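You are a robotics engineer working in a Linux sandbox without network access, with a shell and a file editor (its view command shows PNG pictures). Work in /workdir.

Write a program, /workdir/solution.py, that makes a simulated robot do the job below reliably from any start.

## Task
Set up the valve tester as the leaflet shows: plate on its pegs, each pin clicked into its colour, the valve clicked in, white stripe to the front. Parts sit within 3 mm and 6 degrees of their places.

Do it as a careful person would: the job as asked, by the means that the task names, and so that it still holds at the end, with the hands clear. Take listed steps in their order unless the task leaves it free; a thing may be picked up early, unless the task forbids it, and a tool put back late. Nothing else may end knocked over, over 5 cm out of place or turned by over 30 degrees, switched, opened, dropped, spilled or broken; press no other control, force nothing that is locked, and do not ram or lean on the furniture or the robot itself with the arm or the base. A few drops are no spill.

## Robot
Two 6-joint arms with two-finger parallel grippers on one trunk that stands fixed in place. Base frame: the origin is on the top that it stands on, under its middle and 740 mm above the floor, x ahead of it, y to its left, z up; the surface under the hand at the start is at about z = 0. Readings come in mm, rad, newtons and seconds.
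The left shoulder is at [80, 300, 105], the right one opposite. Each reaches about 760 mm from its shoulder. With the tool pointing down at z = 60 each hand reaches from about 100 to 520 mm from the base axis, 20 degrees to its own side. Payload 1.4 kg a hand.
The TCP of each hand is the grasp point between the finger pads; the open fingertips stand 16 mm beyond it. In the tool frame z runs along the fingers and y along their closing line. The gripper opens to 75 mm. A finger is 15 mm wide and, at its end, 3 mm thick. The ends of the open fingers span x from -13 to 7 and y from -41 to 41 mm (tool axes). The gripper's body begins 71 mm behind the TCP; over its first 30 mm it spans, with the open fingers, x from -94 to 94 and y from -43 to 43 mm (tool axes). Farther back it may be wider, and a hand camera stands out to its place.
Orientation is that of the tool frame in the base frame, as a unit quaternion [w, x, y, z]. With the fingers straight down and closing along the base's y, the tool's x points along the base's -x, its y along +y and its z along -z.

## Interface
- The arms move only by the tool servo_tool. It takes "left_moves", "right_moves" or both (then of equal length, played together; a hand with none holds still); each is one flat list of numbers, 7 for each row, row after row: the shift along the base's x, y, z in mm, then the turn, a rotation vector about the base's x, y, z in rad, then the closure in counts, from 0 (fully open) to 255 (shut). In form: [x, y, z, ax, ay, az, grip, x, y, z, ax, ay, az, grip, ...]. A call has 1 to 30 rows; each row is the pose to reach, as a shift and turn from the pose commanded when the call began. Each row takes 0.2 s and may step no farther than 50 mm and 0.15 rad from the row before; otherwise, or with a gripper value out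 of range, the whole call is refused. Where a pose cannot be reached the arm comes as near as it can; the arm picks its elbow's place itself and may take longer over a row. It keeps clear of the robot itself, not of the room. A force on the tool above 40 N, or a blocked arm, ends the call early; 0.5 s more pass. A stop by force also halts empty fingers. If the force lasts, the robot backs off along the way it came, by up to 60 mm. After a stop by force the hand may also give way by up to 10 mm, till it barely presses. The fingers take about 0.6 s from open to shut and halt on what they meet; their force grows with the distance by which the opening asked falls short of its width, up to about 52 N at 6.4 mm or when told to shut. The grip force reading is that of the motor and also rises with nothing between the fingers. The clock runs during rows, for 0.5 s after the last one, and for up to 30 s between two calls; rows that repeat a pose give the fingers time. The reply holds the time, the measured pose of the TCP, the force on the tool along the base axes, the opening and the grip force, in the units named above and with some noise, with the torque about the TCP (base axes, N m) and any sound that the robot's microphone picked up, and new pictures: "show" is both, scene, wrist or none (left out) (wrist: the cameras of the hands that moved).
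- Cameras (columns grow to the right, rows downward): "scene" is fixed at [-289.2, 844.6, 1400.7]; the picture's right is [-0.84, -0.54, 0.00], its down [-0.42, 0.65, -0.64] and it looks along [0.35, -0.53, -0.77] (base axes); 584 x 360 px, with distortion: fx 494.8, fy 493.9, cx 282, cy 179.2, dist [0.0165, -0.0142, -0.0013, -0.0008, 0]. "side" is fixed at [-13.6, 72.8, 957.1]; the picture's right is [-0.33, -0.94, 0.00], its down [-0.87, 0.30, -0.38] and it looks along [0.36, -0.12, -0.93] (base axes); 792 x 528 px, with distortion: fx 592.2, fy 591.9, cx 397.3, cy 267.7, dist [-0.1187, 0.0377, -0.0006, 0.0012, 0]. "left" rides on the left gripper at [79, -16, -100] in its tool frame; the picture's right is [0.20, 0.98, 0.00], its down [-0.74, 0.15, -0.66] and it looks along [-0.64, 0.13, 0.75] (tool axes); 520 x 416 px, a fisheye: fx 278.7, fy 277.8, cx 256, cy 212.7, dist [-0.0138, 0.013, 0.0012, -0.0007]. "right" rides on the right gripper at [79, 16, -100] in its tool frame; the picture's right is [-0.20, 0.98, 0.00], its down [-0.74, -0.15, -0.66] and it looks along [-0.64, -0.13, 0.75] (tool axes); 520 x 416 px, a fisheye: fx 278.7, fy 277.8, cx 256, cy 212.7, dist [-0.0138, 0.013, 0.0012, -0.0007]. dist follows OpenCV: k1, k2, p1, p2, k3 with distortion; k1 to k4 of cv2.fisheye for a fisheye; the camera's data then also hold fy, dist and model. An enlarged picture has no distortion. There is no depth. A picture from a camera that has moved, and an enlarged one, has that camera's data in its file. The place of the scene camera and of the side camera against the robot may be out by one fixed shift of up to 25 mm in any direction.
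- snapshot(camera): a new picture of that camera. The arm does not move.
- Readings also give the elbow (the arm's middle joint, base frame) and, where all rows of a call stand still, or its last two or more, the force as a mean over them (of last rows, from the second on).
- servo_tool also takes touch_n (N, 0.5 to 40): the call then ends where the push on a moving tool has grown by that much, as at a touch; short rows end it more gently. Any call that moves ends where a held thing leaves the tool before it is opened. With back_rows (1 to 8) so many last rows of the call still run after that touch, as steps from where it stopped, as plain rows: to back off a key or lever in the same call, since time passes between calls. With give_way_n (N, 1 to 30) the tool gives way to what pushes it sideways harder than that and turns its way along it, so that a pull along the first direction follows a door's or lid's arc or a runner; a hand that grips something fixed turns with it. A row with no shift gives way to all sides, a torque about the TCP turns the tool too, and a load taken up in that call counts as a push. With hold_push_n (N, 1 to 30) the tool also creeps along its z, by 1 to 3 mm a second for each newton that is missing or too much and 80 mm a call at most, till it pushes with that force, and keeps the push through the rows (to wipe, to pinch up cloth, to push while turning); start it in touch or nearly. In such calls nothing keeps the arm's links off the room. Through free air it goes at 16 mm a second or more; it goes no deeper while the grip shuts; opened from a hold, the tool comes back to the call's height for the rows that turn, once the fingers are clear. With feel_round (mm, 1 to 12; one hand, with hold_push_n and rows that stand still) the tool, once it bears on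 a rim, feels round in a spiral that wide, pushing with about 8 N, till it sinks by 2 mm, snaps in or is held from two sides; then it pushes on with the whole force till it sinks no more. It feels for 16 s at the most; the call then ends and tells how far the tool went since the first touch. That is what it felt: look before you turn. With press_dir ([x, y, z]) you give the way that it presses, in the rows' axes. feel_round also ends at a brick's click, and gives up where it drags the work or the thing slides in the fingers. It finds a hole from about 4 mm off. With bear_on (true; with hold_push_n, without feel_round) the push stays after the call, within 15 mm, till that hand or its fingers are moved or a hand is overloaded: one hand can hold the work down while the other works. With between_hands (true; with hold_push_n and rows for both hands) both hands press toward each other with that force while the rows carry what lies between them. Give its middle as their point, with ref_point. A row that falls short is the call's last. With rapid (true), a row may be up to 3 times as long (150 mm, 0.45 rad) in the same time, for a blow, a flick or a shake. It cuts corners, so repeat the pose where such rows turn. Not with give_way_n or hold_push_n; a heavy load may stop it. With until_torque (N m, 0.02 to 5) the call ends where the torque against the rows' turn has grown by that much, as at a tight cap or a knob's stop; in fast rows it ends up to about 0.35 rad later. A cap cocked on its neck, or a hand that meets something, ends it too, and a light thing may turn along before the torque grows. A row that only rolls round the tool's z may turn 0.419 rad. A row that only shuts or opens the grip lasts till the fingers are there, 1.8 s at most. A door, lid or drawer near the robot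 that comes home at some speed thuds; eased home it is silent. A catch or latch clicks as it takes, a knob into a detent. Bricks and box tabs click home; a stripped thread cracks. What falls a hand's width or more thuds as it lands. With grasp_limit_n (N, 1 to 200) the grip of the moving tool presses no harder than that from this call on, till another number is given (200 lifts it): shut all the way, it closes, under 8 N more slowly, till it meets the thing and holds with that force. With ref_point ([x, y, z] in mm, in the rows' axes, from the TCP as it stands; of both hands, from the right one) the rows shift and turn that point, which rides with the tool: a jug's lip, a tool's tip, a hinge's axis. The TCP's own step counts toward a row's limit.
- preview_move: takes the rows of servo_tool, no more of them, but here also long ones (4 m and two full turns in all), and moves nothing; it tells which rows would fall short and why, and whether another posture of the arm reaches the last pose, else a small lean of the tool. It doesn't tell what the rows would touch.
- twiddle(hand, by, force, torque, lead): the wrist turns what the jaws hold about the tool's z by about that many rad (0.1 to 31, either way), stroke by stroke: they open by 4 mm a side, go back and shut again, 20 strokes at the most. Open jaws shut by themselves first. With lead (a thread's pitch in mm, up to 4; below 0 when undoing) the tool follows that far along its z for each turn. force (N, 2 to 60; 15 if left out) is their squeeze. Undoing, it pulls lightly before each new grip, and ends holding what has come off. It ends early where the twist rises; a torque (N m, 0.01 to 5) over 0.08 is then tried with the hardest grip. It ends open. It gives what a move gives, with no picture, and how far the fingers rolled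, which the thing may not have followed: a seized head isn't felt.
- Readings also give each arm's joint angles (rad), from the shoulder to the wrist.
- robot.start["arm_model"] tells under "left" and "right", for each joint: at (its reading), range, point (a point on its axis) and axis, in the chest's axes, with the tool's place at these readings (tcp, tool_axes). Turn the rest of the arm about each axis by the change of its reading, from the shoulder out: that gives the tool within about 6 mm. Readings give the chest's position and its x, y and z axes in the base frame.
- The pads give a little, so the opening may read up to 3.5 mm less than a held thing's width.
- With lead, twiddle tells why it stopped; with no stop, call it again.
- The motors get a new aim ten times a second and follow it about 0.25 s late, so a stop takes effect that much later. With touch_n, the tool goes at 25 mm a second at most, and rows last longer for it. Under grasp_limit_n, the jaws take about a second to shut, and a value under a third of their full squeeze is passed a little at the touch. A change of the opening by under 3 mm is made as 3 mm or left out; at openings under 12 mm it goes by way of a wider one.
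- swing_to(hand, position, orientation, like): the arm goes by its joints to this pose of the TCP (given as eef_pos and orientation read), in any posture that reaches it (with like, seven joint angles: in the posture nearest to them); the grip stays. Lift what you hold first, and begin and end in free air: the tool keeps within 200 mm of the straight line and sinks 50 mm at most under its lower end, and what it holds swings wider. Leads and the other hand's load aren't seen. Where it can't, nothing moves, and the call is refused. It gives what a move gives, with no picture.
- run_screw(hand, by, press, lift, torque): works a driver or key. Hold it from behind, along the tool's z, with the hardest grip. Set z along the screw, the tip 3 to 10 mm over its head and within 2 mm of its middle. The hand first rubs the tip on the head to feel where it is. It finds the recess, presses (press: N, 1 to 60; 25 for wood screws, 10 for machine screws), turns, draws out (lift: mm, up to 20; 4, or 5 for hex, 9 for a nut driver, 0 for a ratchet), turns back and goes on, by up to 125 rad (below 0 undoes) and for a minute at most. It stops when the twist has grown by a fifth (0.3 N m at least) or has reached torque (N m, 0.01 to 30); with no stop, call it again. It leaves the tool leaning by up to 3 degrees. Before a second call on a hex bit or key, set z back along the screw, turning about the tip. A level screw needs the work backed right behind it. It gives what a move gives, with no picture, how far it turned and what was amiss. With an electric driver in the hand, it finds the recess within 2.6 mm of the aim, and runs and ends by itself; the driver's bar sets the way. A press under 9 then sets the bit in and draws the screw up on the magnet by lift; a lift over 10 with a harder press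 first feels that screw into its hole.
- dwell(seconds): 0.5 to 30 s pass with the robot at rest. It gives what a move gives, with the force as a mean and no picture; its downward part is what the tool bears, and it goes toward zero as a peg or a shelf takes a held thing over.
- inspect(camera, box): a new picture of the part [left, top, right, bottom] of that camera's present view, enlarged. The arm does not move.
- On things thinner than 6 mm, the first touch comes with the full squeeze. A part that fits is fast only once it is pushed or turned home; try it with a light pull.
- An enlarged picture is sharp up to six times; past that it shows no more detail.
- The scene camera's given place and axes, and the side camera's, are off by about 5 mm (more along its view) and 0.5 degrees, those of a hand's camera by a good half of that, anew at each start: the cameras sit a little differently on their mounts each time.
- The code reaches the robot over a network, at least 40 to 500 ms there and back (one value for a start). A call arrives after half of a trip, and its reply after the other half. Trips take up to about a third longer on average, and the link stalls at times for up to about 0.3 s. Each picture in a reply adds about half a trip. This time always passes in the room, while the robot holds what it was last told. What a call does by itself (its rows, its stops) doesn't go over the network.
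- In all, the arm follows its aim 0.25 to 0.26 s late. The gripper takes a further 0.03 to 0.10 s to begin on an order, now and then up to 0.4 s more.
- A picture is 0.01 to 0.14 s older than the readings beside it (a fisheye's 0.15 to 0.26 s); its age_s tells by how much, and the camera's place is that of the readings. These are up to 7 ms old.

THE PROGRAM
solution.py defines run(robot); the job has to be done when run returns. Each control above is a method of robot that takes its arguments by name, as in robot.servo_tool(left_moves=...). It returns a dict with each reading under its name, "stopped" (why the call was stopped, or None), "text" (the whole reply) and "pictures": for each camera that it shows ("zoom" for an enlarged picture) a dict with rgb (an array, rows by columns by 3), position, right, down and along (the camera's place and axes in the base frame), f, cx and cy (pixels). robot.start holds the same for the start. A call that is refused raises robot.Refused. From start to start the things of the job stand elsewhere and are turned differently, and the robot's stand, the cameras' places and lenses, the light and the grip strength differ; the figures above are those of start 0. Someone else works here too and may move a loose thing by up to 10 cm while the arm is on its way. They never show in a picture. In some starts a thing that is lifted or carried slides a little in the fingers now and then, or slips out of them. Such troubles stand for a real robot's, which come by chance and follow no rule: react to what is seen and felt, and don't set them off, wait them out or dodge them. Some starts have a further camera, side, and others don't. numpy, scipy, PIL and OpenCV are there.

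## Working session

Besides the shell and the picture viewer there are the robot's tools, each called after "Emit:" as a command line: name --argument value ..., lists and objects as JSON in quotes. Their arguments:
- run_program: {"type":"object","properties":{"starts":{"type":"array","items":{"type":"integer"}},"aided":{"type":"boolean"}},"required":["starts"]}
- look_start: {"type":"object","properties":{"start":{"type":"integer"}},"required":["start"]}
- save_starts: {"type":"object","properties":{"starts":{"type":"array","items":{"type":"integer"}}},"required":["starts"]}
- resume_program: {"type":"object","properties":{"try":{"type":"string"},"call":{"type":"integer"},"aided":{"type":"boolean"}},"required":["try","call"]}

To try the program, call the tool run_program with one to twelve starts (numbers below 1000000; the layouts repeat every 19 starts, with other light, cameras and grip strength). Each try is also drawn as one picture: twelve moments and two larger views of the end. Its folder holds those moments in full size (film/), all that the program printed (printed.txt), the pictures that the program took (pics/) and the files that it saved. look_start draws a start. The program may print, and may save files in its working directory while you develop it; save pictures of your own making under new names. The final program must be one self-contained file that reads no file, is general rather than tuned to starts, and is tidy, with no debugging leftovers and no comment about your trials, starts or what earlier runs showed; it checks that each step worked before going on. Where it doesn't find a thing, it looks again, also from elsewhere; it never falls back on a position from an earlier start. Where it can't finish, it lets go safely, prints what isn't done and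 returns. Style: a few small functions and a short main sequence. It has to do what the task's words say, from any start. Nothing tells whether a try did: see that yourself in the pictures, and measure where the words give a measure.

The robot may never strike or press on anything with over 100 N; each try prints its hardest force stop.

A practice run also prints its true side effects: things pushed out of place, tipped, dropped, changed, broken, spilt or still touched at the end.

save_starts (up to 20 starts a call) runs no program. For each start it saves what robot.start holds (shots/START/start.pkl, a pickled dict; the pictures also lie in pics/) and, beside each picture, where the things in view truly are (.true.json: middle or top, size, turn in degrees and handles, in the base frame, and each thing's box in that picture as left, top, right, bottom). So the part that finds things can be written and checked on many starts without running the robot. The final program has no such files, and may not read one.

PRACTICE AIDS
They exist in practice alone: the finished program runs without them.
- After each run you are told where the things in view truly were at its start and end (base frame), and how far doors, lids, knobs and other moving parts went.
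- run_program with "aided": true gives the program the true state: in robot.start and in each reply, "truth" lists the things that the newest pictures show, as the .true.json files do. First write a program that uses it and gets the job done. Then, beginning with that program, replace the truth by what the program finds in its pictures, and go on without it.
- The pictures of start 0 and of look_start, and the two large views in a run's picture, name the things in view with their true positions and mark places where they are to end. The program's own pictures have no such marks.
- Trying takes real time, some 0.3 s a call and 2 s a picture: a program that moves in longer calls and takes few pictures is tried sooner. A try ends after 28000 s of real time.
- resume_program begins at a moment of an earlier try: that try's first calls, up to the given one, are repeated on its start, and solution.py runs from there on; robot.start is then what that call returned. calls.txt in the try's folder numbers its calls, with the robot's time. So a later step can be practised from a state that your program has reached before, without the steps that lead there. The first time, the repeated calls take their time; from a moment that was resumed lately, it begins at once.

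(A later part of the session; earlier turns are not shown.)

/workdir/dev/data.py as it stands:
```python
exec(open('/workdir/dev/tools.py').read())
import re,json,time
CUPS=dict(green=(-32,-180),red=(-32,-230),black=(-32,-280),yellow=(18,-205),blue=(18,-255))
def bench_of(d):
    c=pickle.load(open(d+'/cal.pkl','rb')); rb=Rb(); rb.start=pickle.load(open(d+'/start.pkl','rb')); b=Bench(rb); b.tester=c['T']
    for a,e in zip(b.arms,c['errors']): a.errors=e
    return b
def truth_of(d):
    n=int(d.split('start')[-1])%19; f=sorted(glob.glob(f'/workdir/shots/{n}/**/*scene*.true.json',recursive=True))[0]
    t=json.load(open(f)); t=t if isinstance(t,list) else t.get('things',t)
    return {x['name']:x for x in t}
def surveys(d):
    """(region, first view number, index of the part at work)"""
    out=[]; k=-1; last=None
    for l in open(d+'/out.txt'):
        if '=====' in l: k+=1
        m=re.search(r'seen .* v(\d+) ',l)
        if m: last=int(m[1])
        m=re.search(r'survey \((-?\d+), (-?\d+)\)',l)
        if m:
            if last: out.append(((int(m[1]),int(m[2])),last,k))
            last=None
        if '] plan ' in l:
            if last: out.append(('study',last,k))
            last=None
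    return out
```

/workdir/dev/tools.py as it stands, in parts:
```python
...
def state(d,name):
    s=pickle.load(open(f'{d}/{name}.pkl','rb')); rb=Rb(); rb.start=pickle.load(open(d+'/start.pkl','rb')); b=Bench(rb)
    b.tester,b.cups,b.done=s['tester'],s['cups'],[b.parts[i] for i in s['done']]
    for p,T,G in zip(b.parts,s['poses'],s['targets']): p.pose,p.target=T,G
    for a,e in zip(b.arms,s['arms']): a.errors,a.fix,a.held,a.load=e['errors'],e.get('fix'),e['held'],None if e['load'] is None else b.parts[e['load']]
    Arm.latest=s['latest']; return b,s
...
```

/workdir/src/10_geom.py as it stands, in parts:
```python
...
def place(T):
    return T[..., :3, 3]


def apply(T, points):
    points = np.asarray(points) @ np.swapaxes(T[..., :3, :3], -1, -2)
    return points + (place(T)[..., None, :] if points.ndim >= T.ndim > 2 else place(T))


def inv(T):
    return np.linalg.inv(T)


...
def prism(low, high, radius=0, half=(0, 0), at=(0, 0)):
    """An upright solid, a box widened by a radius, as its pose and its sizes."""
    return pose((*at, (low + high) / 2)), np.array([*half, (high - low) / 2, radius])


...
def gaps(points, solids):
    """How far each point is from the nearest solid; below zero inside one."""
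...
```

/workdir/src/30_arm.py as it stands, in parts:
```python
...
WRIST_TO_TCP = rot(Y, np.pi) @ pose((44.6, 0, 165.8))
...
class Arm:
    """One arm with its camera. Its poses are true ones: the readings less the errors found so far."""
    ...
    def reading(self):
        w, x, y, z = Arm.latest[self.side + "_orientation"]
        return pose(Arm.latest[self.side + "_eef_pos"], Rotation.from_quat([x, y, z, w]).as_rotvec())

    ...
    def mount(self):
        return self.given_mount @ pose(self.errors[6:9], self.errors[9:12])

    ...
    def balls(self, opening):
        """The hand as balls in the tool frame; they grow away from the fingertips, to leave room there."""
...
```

View /workdir/tmp/a.png

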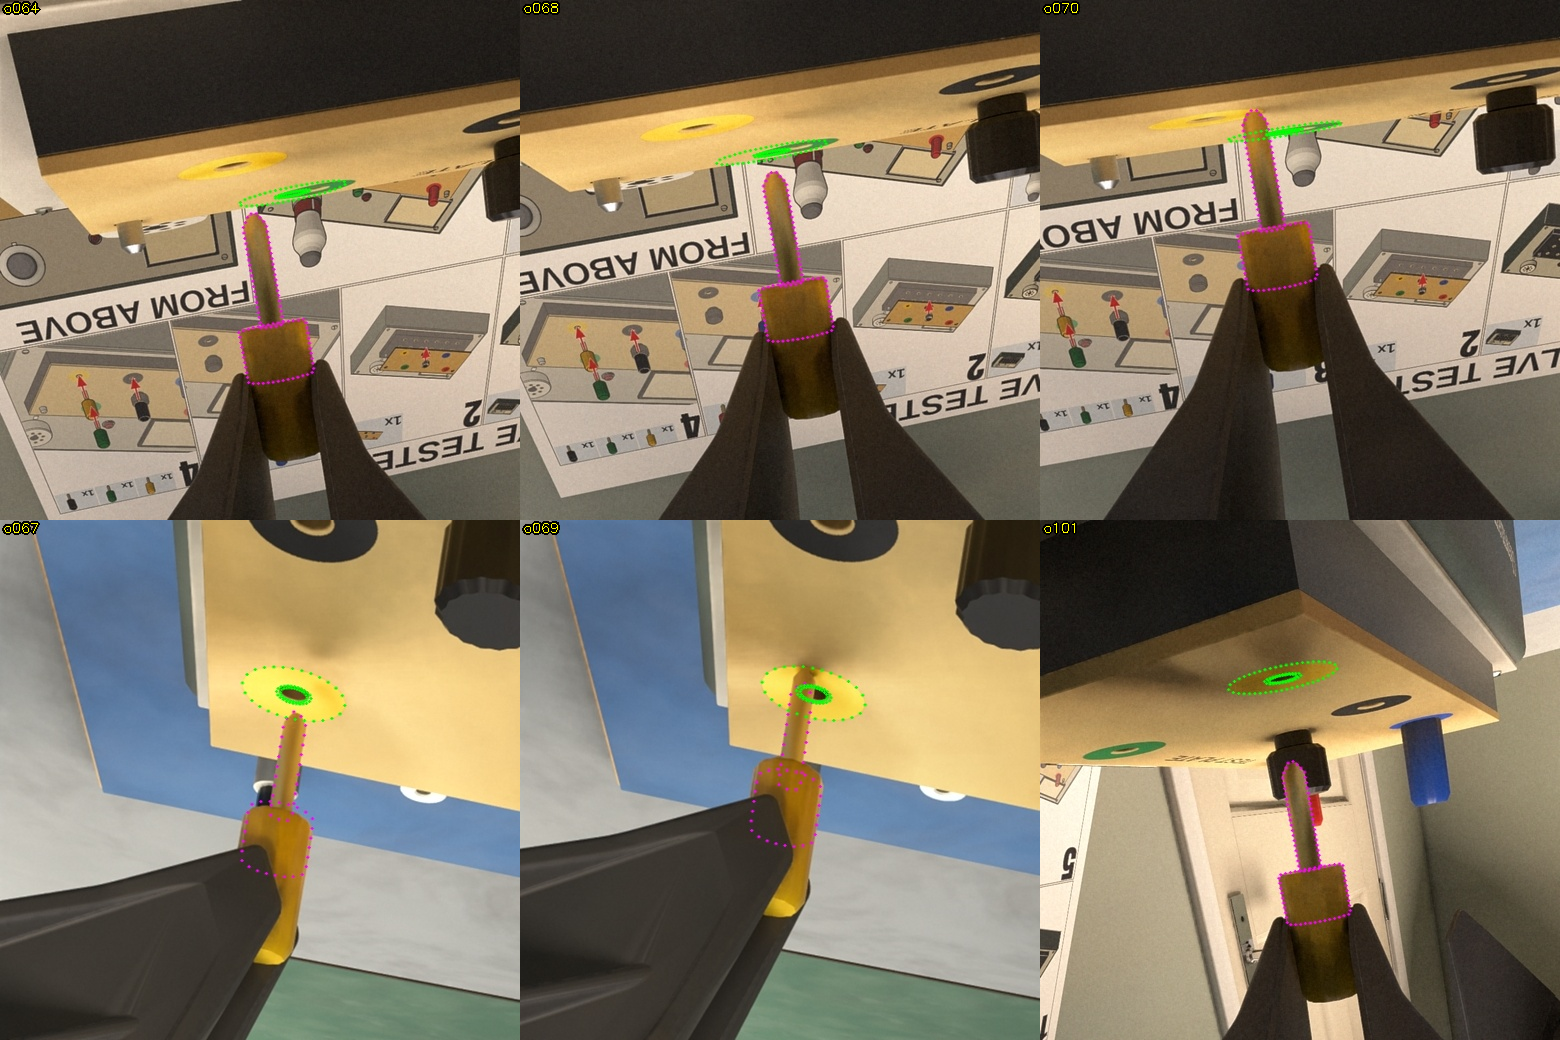

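```bash
cd /workdir && grep -E "^   \[(21[0-6]|34[0-8]) " runs/019_start143/out.txt | cut -c1-420; sed -n '/^\[328/,/^\[348/p' runs/019_start143/out.txt | grep -v "^   \[" | cut -c1-150; cat > tmp/t22.py <<'E'
exec(open('/workdir/dev/data.py').read())
for d,n in (('143','trouble216'),('143','trouble348'),('145','trouble364'),('145','trouble378'),('145','trouble396'),('142','trouble254')):
    b,s=state('runs/019_start'+d,n); a=b.arms[1]; T=a.reading(); B=a.balls(21); P=apply(T,B[:,:3])
    print(d,n,np.array(Arm.latest['right_joint angles']),place(T),'z',T[:3,2],'cam',place(T@a.mount()),'wrist',place(T@inv(WRIST_TO_TCP)),'base gap',(gaps(P,[prism(0,150,50,at=a.base[:2])])-B[:,3]).min().round())
E
python3 tmp/t22.py; grep -h "proached" runs/019_start14[25]/out.txt | cut -c1-260 | head -8
```

```text
   [216 447s] r n4 [-10.7 -23.9 -23.7]  pos [236.8  15.3 128.6] F [-0.4 -2.6  2.2] w 11.2 stopped in row 4 (right hand): the arm was blocked; the commanded pose is now the measured one {'stopped in row 4 (right hand)': 'the arm was blocked; the commanded pose is now the measured one'}
   [343 655s] r n4 [-18.9 -31.3 -22.9]  pos [237.4   9.2 124.1] F [-10.  -14.2  28.6] w 10.9  {'proached as far as the arm can': "row 1 (row 1: the arm would meet the robot's body; short by 13.0 mm and 0.052 rad)"}
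   [344 655s] r n4 [-20.1 -33.2 -16.9]  pos [237.5   9.2 124.1] F [ -9.1 -13.5  27.8] w 10.9  {'proached as far as the arm can': "row 1 (row 1: the arm would meet the robot's body; short by 14.0 mm and 0.052 rad)"}
   [345 656s] r n4 [-20.7 -34.3 -10.6]  pos [237.5   9.3 124.1] F [ -9.7 -14.6  27.9] w 10.9  {'proached as far as the arm can': "row 1 (row 1: the arm would meet the robot's body; short by 13.0 mm and 0.052 rad)"}
   [346 657s] r n4 [-20.8 -34.5  -4.2]  pos [237.5   9.3 124.1] F [-10.2 -13.7  27.3] w 10.9  {'proached as far as the arm can': "row 1 (row 1: the arm would meet the robot's body; short by 13.0 mm and 0.052 rad)"}
   [347 658s] r n4 [-20.5 -33.9   2.1]  pos [237.5   9.3 124.1] F [ -8.8 -12.8  28.1] w 10.9  {'proached as far as the arm can': "row 1 (row 1: the arm would meet the robot's body; short by 13.0 mm and 0.052 rad)"}
   [348 659s] r n10 [150.5 249.7 169.8]  pos [242.8  14.6 135.4] F [-1.8 -3.8  4.1] w 10.9 stopped in row 2 (right hand): the force on the tool passed its limit at 45 N (the readings are from after the stop); the commanded pose is now the measured one {'stopped in row 2 (right hand)': 'the force on the tool passed its limit at 45 N (the readings are from after the stop); the commanded pose is now the measured one'}
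[328 635s]   fit measure ['l85 0.97 [ 0.4 -0.7 -0.4]', 'r86 0.99 [-0.5 -0.2  0.1]'] 0.71 moved [-0.2 -0.  -0.   0.2  0.   0. ]
[328 635s]   fit measure better 0.71 moved [-0.1 -0.1  0.   0.1  0.2  0. ]
[328 635s]      off [ 0.4 -0.5 21.1  0.   0.5 -0.2]
[348 659s] TROUBLE the right arm stopped: stopped in row 2 (right hand): the force on the tool passed its limit at 45 N (the readings are from after t
143 trouble216 [ 1.29 -0.26  0.    2.37  0.05  2.19  0.4 ] [236.8  15.3 128.6] z [ 0.75  0.48 -0.45] cam [124.04 -31.95 105.12] wrist [130.52 -55.07 243.62] base gap 177.0
143 trouble348 [ 1.02 -0.39  0.    2.52 -0.16  1.51 -0.  ] [242.8  14.6 135.4] z [ 0.43  0.81 -0.39] cam [168.31 -79.93 103.57] wrist [ 180.65 -105.45  241.25] base gap 145.0
145 trouble364 [ 1.02 -0.45  0.    2.62  1.12  2.   -1.33] [ 204.5 -273.1   51. ] z [ 0.29 -0.34 -0.9 ] cam [ 217.78 -299.74  175.07] wrist [ 127.53 -189.73  179.86] base gap 24.0
145 trouble378 [ 1.19 -0.37  0.    2.58  1.21  2.1  -1.08] [ 199.6 -266.5   67.4] z [ 0.38 -0.41 -0.83] cam [ 198.31 -284.22  193.75] wrist [ 110.89 -172.63  180.53] base gap 26.0
145 trouble396 [ 0.98 -0.47  0.    2.65  1.1   2.02 -1.38] [ 207.1 -278.3   46.6] z [ 0.29 -0.34 -0.89] cam [ 220.99 -303.54  170.9 ] wrist [ 129.64 -194.41  174.82] base gap 22.0
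142 trouble254 [ 0.86 -0.5   0.    2.29  1.33  1.88  0.11] [ 166.  -248.7  108.4] z [ 0.25 -0.18 -0.95] cam [  75.07 -272.99  190.15] wrist [ 156.92 -188.85  269.07] base gap 35.0
   [251 478s] r n25 [ 6.5 22.3 -8.5]  pos [ 166.  -249.1  108.4] F [ 0.9 -0.6 -2.3] w 74.6  {'proached as far as the arm can': "row 12 (row 12: the arm would meet the robot's body; short by 1.0 mm and 0.14 rad)"}
   [252 479s] r n18 [ 17.7  28.2 -45. ]  pos [ 166.  -249.1  108.5] F [ 0.2 -0.9 -2.1] w 74.6  {'proached as far as the arm can': "row 1 (row 1: the arm would meet the robot's body; short by 3.0 mm and 0.087 rad)"}
   [254 481s] r n18 [ 17.9  28.2 -41.4]  pos [ 166.  -248.7  108.4] F [ 0.2 -3.  -2.2] w 20.8  {'proached as far as the arm can': "row 1 (row 1: the arm would meet the robot's body; short by 3.0 mm and 0.07 rad)"}
   [357 712s] r n18 [ -8.6  48.1 -48.9]  pos [ 200.1 -283.4   73.7] F [ 2.3 -0.3  1. ] w 74.5  {'proached as far as the arm can': "row 15 (row 15: the arm would meet the robot's body; short by 4.0 mm and 0.087 rad)"}
   [362 719s] r n4 [ -0.8   1.2 -10.7]  pos [ 204.6 -273.    51. ] F [-0.8  0.1  1.7] w 21.2  {'proached as far as the arm can': "row 2 (row 2: the arm would meet the robot's body; short by 3.0 mm and 0.0 rad)"}
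   [363 720s] r n3 [-1.4 -0.5 -7.8]  pos [ 204.5 -273.1   51. ] F [-1.   0.4  1.9] w 21.2  {'proached as far as the arm can': "row 1 (row 1: the arm would meet the robot's body; short by 4.0 mm and 0.0 rad)"}
   [364 721s] r n3 [-1.3 -0.4 -7.8]  pos [ 204.5 -273.1   51. ] F [0.1 0.2 1.1] w 21.2  {'proached as far as the arm can': "row 1 (row 1: the arm would meet the robot's body; short by 4.0 mm and 0.0 rad)"}
   [374 757s] r n19 [ -67.7    2.9 -118.5]  pos [ 200.  -265.3   74.1] F [1.  0.8 1.2] w 74.8  {'proached as far as the arm can': "row 18 (row 18: the arm would meet the robot's body; short by 5.0 mm and 0.105 rad)"}
```

```bash
cd /workdir && sed -n '/===== black/,/===== valve/p' runs/019_start145/out.txt | cut -c1-190 | grep -E "plan|TROUBLE|blocked|STUDY|fit pick" | head -20; sed -n '/===== blue/,/===== black/p' runs/019_start134/out.txt | cut -c1-190 | grep -E "plan|TROUBLE|blocked|STUDY|fit pick|check_place|=====|pop|snap" | head -60
```

```text
[314 610s]   STUDY black pin v91 0.56 [ 232.8 -267.8   15.9] z-axis [11. 99. -0.] hd 83
[314 610s] plan black pin 3.8s right tool z [  -0.   -0. -100.] x [-11. -99.   0.] grip [-11.   0.  26.] rest [ 224.8 -286.7   17. ]
[319 624s]   fit pick [93] 0.71 moved [-0.8  0.2  0.2  0.  -0.   0.9]
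[323 630s]      blocked at [ 1.3 -0.9  8.7]
[323 630s] TROUBLE something blocks the right hand
[331 649s]   STUDY black pin v94 0.53 [ 233.1 -268.2   15.9] z-axis [11. 99. -0.] hd 83
[331 649s] plan black pin 3.7s right tool z [   0.   -0. -100.] x [11. 99. -0.] grip [-11.  -0. -12.] rest [ 224.8 -286.7   17. ]
[337 670s]   fit pick [96] 0.63 moved [ 0.6 -1.8  0.   0.   0.   0.1]
[340 674s]   fit pick [97] 0.63 moved [-0.4 -0.6  0.1 -0.  -0.  -0. ]
[356 705s]   STUDY black pin v98 0.75 [ 223.4 -284.1   15.4] z-axis [-71.  70.   0.] hd 135
[356 705s] plan black pin 0.4s right tool z [ 30. -29. -91.] x [ 64. -64.  42.] grip [-12.    0.   22.6] rest None
[361 717s]   fit pick [100] 0.85 moved [-0.2  0.5  0.1 -0.  -0.   0.6]
[364 721s] TROUBLE the right hand cannot reach down
[372 742s]   STUDY black pin v101 0.63 [ 222.9 -284.5   16. ] z-axis [-72.  69.   0.] hd 136
[372 742s] plan black pin 0.5s right tool z [ 39. -38. -84.] x [ 60. -58.  54.] grip [-11.7   0.   31.6] rest None
[378 763s] TROUBLE the right hand cannot reach down
[386 784s]   STUDY black pin v103 0.72 [ 225.4 -285.7   16.5] z-axis [-71.  70.  -0.] hd 135
[386 784s] plan black pin 0.6s right tool z [ 30. -30. -91.] x [ 64. -64.  42.] grip [-12.    0.   18.6] rest None
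[391 797s]   fit pick [105] 0.78 moved [-2.   1.7 -0.1 -0.   0.   0.7]
[396 805s] TROUBLE the right hand cannot reach down
[110 221s] ===== blue pin
[116 239s]   STUDY blue pin v36 0.66 [ 312.6 -227.    17.2] z-axis [-70. -71.  -0.] hd -135
[116 239s] plan blue pin 3.8s right tool z [ 22.  13. -97.] x [-83. -49. -26.] grip [-12.   -0.8  24.1] rest [ 301.1 -262.7   17. ]
[122 255s]   fit pick [38] 0.35 moved [-2.8  1.5 -0.2  0.  -0.  -0.1]
[125 258s]   fit pick [39] 0.26 moved [ 0.1  1.   0.  -0.   0.   0.5]
[125 258s] TROUBLE the blue pin is not where it was
[134 275s]   STUDY blue pin v40 0.77 [ 311.6 -226.5   17.1] z-axis [-70. -72.  -0.] hd -134
[134 275s] plan blue pin 3.5s right tool z [ 22.  13. -97.] x [-83. -49. -26.] grip [-12.   -0.8  24.1] rest [ 325.7 -288.2   17. ]
[140 293s]   fit pick [42] 0.40 moved [-1.7  0.6 -0.1  0.   0.  -0.3]
[143 296s]   fit pick [43] 0.29 moved [-0.5  1.   0.1  0.  -0.   0.4]
[143 296s] TROUBLE the blue pin is not where it was
[152 312s]   STUDY blue pin v44 0.74 [ 313.8 -227.4   16.5] z-axis [-69. -72.  -0.] hd -134
[152 312s] plan blue pin 3.9s right tool z [ 22.  13. -97.] x [-83. -50. -26.] grip [-12.   -0.8  27.1] rest [ 350.7 -288.6   17. ]
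[161 334s]   fit pick [46] 0.31 moved [-2.6  2.5 -0.2  0.  -0.  -0.4]
[164 337s]   fit pick [47] 0.26 moved [-0.5  0.7 -0.1 -0.   0.   0. ]
[164 337s] TROUBLE the blue pin is not where it was
[173 351s]   STUDY blue pin v48 0.71 [ 312.8 -226.8   16.4] z-axis [-69. -72.  -0.] hd -134
[173 351s] plan blue pin 3.6s right tool z [ 43.  26. -87.] x [-74. -45. -50.] grip [-11.9  -1.8  23.6] rest [ 350.7 -288.6   17. ]
[179 368s]   fit pick [50] 0.36 moved [-1.9  1.1 -0.2  0.  -0.  -1. ]
[182 371s]   fit pick [51] 0.21 moved [-0.4  0.6 -0.  -0.   0.  -0.7]
[182 371s] TROUBLE the blue pin is not where it was
[191 389s]   STUDY blue pin v52 0.74 [ 311.3 -224.5   16.2] z-axis [-69. -72.   0.] hd -134
[191 389s] plan blue pin 3.7s right tool z [  -0.   -0. -100.] x [-48. -88.   0.] grip [-11.   0. -16.] rest [ 225.7 -286.4   17. ]
[197 411s]   fit pick [54] 0.71 moved [-0.7 -1.6 -0.  -0.   0.  -0.7]
[200 414s]   fit pick [55] 0.74 moved [-0.7  0.1 -0.1 -0.   0.   0.6]
[238 479s]   STUDY blue pin v56 0.73 [ 230.7 -290.3   16.1] z-axis [ 71. -70.  -0.] hd -44
[238 479s] plan blue pin 0.5s right tool z [-30.  30. -91.] x [-65.  63.  42.] grip [-12.    0.   29.6] rest None
[247 496s]   fit pick [58] 0.78 moved [-5.7  1.4  0.1 -0.  -0.  -0.7]
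[252 502s]   fit pick [59] 0.78 moved [-0.5  0.2  0.2 -0.  -0.  -0.2]
   [286 551s] r n7 [-21.6 -31.8 -67.2]  pos [273.8  77.4 135.6] F [-4.2 -4.2 14.9] w 11.0  {'heard': 'snap'}
[291 556s]   fit check_place [67, 68] 0.51 moved [ 0.3  0.1  1.2  0.  -0.4 -0.1]
[291 556s] ===== red pin
[298 572s]   STUDY red pin v69 0.68 [ 275.6 -209.    30.6] z-axis [ -0.  -0. 100.] hd 0
[298 572s] plan red pin 0.2s right tool z [ 42.   0. -91.] x [-91.   0. -42.] grip [-4.2  0.  25. ] rest None
[303 585s]   fit pick [71] 0.84 moved [-1.1  1.2 -0.7 -0.  -0.   0. ]
[306 588s]   fit pick [72] 0.82 moved [ 0.1  0.   0.1 -0.  -0.   0. ]
[354 648s]      blocked at [-0.2  1.3  5.4]
   [357 653s] r n4 [ -8.  -10.9 -16.9]  pos [341.2 106.  125.1] F [-3.4 -4.1 15.3] w 10.8  {'heard': 'snap'}
[362 658s]   fit check_place [88, 89] 0.42 moved [-0.9  1.5  0.2 -0.3 -0.1 -0. ]
[362 658s]   fit check_place better 0.52 moved [-1.3  2.1  1.7 -0.5 -0.2 -0. ]
[362 658s] TROUBLE the red pin does not sit in its place
[368 673s]   STUDY red pin v90 0.49 [334.9  87.9 104.4] z-axis [ -0.   1. 100.] hd 29
[368 673s] plan red pin 0.4s left tool z [ 37. -23. -90.] x [-77.  46. -43.] grip [-2.1  3.6 25. ] rest None
[375 690s]   fit pick [92] 0.46 moved [-0.5 -0.2 -0.2  0.  -0.  -0. ]
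[380 696s]   fit pick [93] 0.47 moved [-0.3 -0.9 -0.1  0.  -0.  -0. ]
   [384 702s] l n8 [-0.3  0.2 38. ]  pos [346.2  86.4 167.5] F [ 0.2  0.8 -2. ] w 11.0  {'heard': 'pop'}
   [404 731s] l n4 [ -8.5   7.9 -11.6]  pos [351.   91.9 128.7] F [-0.5  0.  15.5] w 11.0  {'heard': 'snap'}
[409 736s]   fit check_place [99, 100] 0.71 moved [-0.2 -0.9 -1.4  0.1  0.3  0. ]
[409 736s] ===== yellow pin
[415 751s]   STUDY yellow pin v101 0.72 [ 302.  -185.7   17.4] z-axis [77. 64.  0.] hd 40
[415 751s] plan yellow pin 4.0s right tool z [ 20.  17. -97.] x [-74. -62. -26.] grip [-12.    0.  -15.2] rest [ 227.5 -186.4   17. ]
[421 766s]   fit pick [103] 0.60 moved [-1.7  2.1 -0.1 -0.   0.   2. ]
[424 769s]   fit pick [104] 0.64 moved [-1.1  1.3 -0.2 -0.   0.   1.3]
[446 806s]   STUDY yellow pin v105 0.83 [ 225.3 -193.1   16.4] z-axis [-69.  72.   0.] hd 134
[446 806s] plan yellow pin 0.7s right tool z [ 29. -30. -91.] x [ 63. -65.  42.] grip [-12.    0.   18.6] rest None
[451 821s]   fit pick [107] 0.70 moved [-2.9  0.7  0.3  0.   0.  -0.1]
[454 824s]   fit pick [108] 0.71 moved [-0.1  0.2  0.4 -0.  -0.   0.1]
   [515 902s] r n4 [-13.  -14.  -14.8]  pos [266.8 -20.3 118.3] F [ 4.7  6.5 18.4] w 11.2  {'heard': 'snap'}
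[520 908s]   fit check_place [126, 127] 0.63 moved [ 0.3  1.6 -0.6 -0.1  0.1 -0.1]
[520 908s] ===== green pin
```

```bash
cd /workdir && wc -l src/*.py && cat mk.sh && cat src/00_head.py src/10_geom.py src/20_view.py src/22_fit.py
```

```text
   21 src/00_head.py
   93 src/10_geom.py
   89 src/20_view.py
   95 src/22_fit.py
  207 src/30_arm.py
  172 src/40_kit.py
   73 src/50_tester.py
  213 src/60_bench.py
   76 src/70_plan.py
  123 src/80_skills.py
   52 src/90_main.py
 1214 total
#!/bin/bash
cd /workdir; cat src/*.py "$@" > solution.py; python3 -m py_compile solution.py && wc -l solution.py
"""Sets up the valve tester: plate on its pegs, pins in their colours, valve in its socket.

The hands' cameras first study the tester's jacks, which tells where the tester stands and how far
the arms are off their readings. Each part is then found, gripped and guided in while both hands'
cameras watch it. Lengths are in mm and angles in rad; a pose is a 4 x 4 matrix, or a stack of them.
"""
from itertools import combinations, permutations, product

import cv2
import numpy as np
from scipy.ndimage import gaussian_filter, maximum_filter, maximum_filter1d
from scipy.optimize import least_squares
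from scipy.spatial.transform import Rotation

X, Y, Z = np.eye(3)
DEG = np.pi / 180


class Trouble(Exception):
    """A step did not work."""


# ---------------------------------------------------------------- geometry

def pose(shift=(0, 0, 0), turn=(0, 0, 0)):
    shift, turn = np.broadcast_arrays(shift, turn)
    T = np.zeros(shift.shape[:-1] + (4, 4))
    T[..., :3, :3] = Rotation.from_rotvec(np.array(turn, float).reshape(-1, 3)).as_matrix().reshape(*turn.shape, 3)
    T[..., :3, 3], T[..., 3, 3] = shift, 1
    return T


def rot(axis, angle):
    return pose(turn=np.multiply.outer(angle, axis))


def place(T):
    return T[..., :3, 3]


def apply(T, points):
    points = np.asarray(points) @ np.swapaxes(T[..., :3, :3], -1, -2)
    return points + (place(T)[..., None, :] if points.ndim >= T.ndim > 2 else place(T))


def inv(T):
    return np.linalg.inv(T)


def length(v):
    return np.linalg.norm(v, axis=-1)


def unit(v):
    return v / (length(v)[..., None] + 1e-12)


def ramp(value, low, high):
    return np.clip((value - low) / (high - low), 0, 1)


def change(old, new):
    """Shift and turn, along the base axes, that take one pose to another."""
    turn = Rotation.from_matrix((new @ inv(old))[..., :3, :3]).as_rotvec()
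    return np.concatenate([place(new) - place(old), turn], -1)


def changed(T, step):
    return pose(place(T) + step[..., :3], step[..., 3:]) @ pose(-place(T)) @ T


def raised(T, height):
    return pose(np.multiply.outer(height, Z)) @ T


def heading_of(v):
    return np.arctan2(v[..., 1], v[..., 0])


def hand_pose(point, heading, tilt):
    """Fingers down, then tilted so that they point towards the heading."""
    return pose(point) @ rot(Z, heading) @ rot(Y, np.pi - tilt)


def every(*choices):
    """All combinations of the choices, as one array for each."""
    return np.array(list(product(*choices)), float).T


def prism(low, high, radius=0, half=(0, 0), at=(0, 0)):
    """An upright solid, a box widened by a radius, as its pose and its sizes."""
    return pose((*at, (low + high) / 2)), np.array([*half, (high - low) / 2, radius])


def placed(T, solids):
    return [(T @ middle, sizes) for middle, sizes in solids]


def gaps(points, solids):
    """How far each point is from the nearest solid; below zero inside one."""
    def beyond(a, b):
        return np.sqrt(np.maximum(a, 0)**2 + np.maximum(b, 0)**2) + np.minimum(np.maximum(a, b), 0)
    columns = np.vstack([points.reshape(-1, 3).T, np.ones(points.size // 3)], dtype=np.float32)
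    nearest = np.full(columns.shape[1], 1e3, np.float32)
    for middle, sizes in solids:
        x, y, up = abs(np.float32(inv(middle)[:3]) @ columns) - np.float32(sizes[:3, None])
        nearest = np.minimum(nearest, beyond(beyond(x, y) - np.float32(sizes[3]), up))
    return nearest.reshape(points.shape[:-1])


def clearance(poses, balls, solids):
    """For each pose, how far its balls (x, y, z, radius) stay from the solids."""
    return (gaps(apply(poses, balls[:, :3]), solids) - balls[:, 3]).min(-1)


# ---------------------------------------------------------------- pictures

class View:
    """An enlarged (pinhole) picture and the pose of its camera."""

    def __init__(self, picture, camera):
        self.rgb = np.asarray(picture["rgb"], np.float32)
        self.f, self.centre = picture["f"], np.array([picture["cx"], picture["cy"]])
        self.camera, self.painted = camera, {}

    def project(self, points):
        local = apply(inv(self.camera), points)
        return local[..., :2] / np.maximum(local[..., 2:], 1) * self.f + self.centre

    def on_level(self, pixels, z):
        rays = np.c_[(pixels - self.centre) / self.f, np.ones(len(pixels))] @ self.camera[:3, :3].T
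        return place(self.camera) + rays * (z - self.camera[2, 3]) / np.minimum(rays[:, 2:], -1e-3)

    def sample(self, points, paint=None):
        """At a table of points: the colours (NaN outside the picture), and how well they suit a paint."""
        if paint not in self.painted:
            self.painted[paint] = np.dstack([self.rgb, paint(self.rgb) if paint else 0 * self.rgb[..., 0] + 1])
        values = cv2.remap(self.painted[paint], self.project(points).astype(np.float32), None, cv2.INTER_LINEAR,
                           borderValue=(np.nan, np.nan, np.nan, 0))
        return values[..., :3], values[..., 3]


def camera_pose(picture):
    axes = np.array([picture["right"], picture["down"], picture["along"]]).T
    return pose(picture["position"], Rotation.from_matrix(axes).as_rotvec())


def hsv(colours):
    return np.moveaxis(cv2.cvtColor(colours / 255, cv2.COLOR_RGB2HSV), -1, 0)


def hue_paint(hue, leeway, saturation):
    """A paint tells how well colours suit it, from 0 to 1."""
    def paint(colours):
        h, s, v = hsv(colours)
        return (ramp(abs((h - hue + 180) % 360 - 180), 1.6 * leeway, leeway)
                * ramp(s, saturation - 0.08, saturation + 0.08) * ramp(v, 0.05, 0.1))
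    return paint


def blueness(colours):
    red, _, blue = np.moveaxis(colours, -1, 0)
    return (blue - red) / (blue + red + 30)


def dark(colours):
    return ramp(hsv(colours)[2], 0.45, 0.27) * ramp(blueness(colours), 0.18, 0.1)


def black(colours):
    red, green, _ = np.moveaxis(colours, -1, 0)
    return dark(colours) * ramp(abs((green - red) / (green + red + 30) + 0.1), 0.22, 0.15)


def glossy(paint):
    """The paint on a shiny part, which looks dark where it mirrors things of other colours."""
    return lambda colours: np.maximum(paint(colours), 0.75 * dark(colours))


def brass(colours):
    red, green, blue = np.moveaxis(colours, -1, 0)
    return 0.25 + 0.75 * ramp((np.minimum(red, green) - blue) / (blue + red + 30), -0.04, 0.06)


def pale(colours):
    _, s, v = hsv(colours)
    return ramp(s, 0.48, 0.34) * ramp(v, 0.12, 0.25) * ramp(blueness(colours), 0.09, 0.02)


def white(colours):
    return pale(colours) * ramp(hsv(colours)[2], 0.35, 0.65)


PAINTS = {"red": hue_paint(0, 16, 0.45), "yellow": hue_paint(47, 12, 0.62), "green": hue_paint(135, 30, 0.35),
          "blue": hue_paint(222, 12, 0.5), "black": black}


def spots(view, paint, area, radius, most=3):
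    """Where on a level table of points, 2 mm apart, the view shows a patch of this paint; best first."""
    suits = view.sample(area, paint)[1]
    clear = gaussian_filter(suits, radius / 4) - 1.3 * gaussian_filter(suits, 1.3 * radius)
    peaks = (clear > max(0.12, 0.4 * clear.max())) & (clear == maximum_filter(clear, int(1.5 * radius)))
    return area[peaks][np.argsort(-clear[peaks])][:most]

# ---------------------------------------------------------------- fitting shapes to pictures
# A shape is a list of convex pieces, each as its corners and its paint (or None).

def lathe(profile, at=(0, 0)):
    """Corners of a round piece from its (radius, height) pairs."""
    angles = np.arange(0, 360, 10) * DEG
    return np.array([(at[0] + r * np.cos(a), at[1] + r * np.sin(a), z) for r, z in profile for a in angles])


def brick(*spans):
    return every(*spans).T


def best(fits):
    """Of several (pose, score) pairs, the one with the highest score."""
    return max(fits, key=lambda one: one[1], default=(None, 0))


def outline(corners, eye):
    """Points along a piece's outline as seen from the eye, and unit steps out of it across the view."""
    sight = unit(corners.mean(0) - eye)
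    right = unit(np.cross(sight, (0.6, 0.48, 0.64)))
    rays = (corners - eye) / ((corners - eye) @ sight)[:, None]
    flat = 300 * rays @ np.c_[right, np.cross(sight, right)]
    loop = cv2.convexHull(flat.astype(np.float32), returnPoints=False).ravel()
    loop = np.r_[loop, loop[0]]
    run = np.r_[0, np.cumsum(np.linalg.norm(np.diff(flat[loop], axis=0), axis=1) + 1e-6)]
    count = int(np.clip(run[-1] / 2, 24, 80))
    places = np.interp((np.arange(count) + 0.5) / count * run[-1], run, np.arange(len(loop)))
    first = places.astype(int)
    a, b = corners[loop[first]], corners[loop[first + 1]]
    points = a + (b - a) * (places - first)[:, None]
    return points, unit(np.cross(b - a, points - eye))


def contrast(one, other):
    return np.nan_to_num(length((one - other) / (one + other + 50)))


def likeness(shape, view, poses, width):
    """For many poses near the first: whether a border lies within the width of each outline point."""
    found = []
    for corners, paint in shape:
        points, out = outline(corners, apply(inv(poses[0]), place(view.camera)))
        inward = np.minimum(width, ((points - corners.mean(0)) * out).sum(1, keepdims=True))
        (inner, within), (outer, beyond) = (view.sample(apply(poses, points + far * out), paint) for far in (-inward, width))
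        jump = contrast(inner, outer)
        found.append(within * (1 - 0.7 * beyond * bool(paint)) * jump**2 / (jump**2 + 0.1**2))
    return np.hstack(found)


def edges(shape, view, T, offsets):
    """For each outline point: how it moves across with the pose, and how clear an edge lies at each offset."""
    eye = apply(inv(T), place(view.camera))
    stride = int(round(max(1.2 * length(eye) / view.f / (offsets[1] - offsets[0]), 1)))
    wider = (np.arange(len(offsets) + 6 * stride) - 3 * stride) * (offsets[1] - offsets[0]) + offsets[0]
    levers, clearness = [], []

    def at(values, shift):
        return values[:, (3 + shift) * stride:][:, :len(offsets)]
    for corners, paint in shape:
        points, out = outline(corners, eye)
        colours, suits = view.sample(apply(T, points[:, None] + out[:, None] * wider[:, None]), paint)
        jump = np.pad(contrast(colours[:, 2 * stride:], colours[:, :-2 * stride]), ((0, 0), (stride, stride)))
        peaks = at(jump * (jump >= maximum_filter1d(jump, 2 * stride + 1)), 0)
        suits = np.maximum(at(suits, -2), at(suits, -3)) * (1 - 0.5 * at(suits, 2) * bool(paint))
        levers.append(np.c_[out, np.cross(points, out)])
        clearness.append(suits * peaks**2 / (peaks**2 + 0.04**2))
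    return np.vstack(levers), np.vstack(clearness)


def fit(shape, views, start, spread, trials=200):
    """The pose that lays a shape's outline on the edges seen, and the share of it that finds an edge.

    The spread tells how far the start may be out, along and about its own axes.
    """
    spread = np.maximum(spread, 1e-6)
    chance, step, coarsest = np.random.default_rng(0), np.zeros(6), min(spread[:3].max(), 3)
    for scale, width in ((1, 0.73 * coarsest), (0.55, coarsest / 2), (0.25, coarsest / 3)):
        steps = step + chance.normal(size=(trials, 6)) * spread * scale * (np.arange(trials) > 0)[:, None]
        scores = np.hstack([likeness(shape, view, start @ pose(steps[:, :3], steps[:, 3:]), width) for view in views])
        step = steps[np.argmax(scores.mean(1) - 0.003 * ((steps / spread)**2).sum(1))]
    finest = max(1.0, *(4 * length(place(view.camera) - place(start)) / view.f for view in views))
    for reach in np.geomspace(max(coarsest, finest), finest, 3):
        offsets, T, move = np.linspace(-reach, reach, 61), start @ pose(step[:3], step[3:]), np.zeros(6)
        levers, clearness = map(np.vstack, zip(*(edges(shape, view, T, offsets) for view in views)))
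        for width in reach * np.array([0.25, 0.2, 0.15, 0.12, 0.1, 0.1]):
            pull = clearness * np.exp(-0.5 * ((offsets - (levers @ move)[:, None]) / width)**2)
            targets, weights = pull @ offsets / (pull.sum(1) + 1e-9), pull.max(1) / (4 * width)**2
            move = np.linalg.solve(levers.T * weights @ levers + np.diag(spread**-2),
                                   levers.T * weights @ targets - step / spread**2)
        step = step + move
    close = abs(offsets - (levers @ move)[:, None]) < 0.2 + reach / 4
    return start @ pose(step[:3], step[3:]), (clearness * close).max(1).mean()
```

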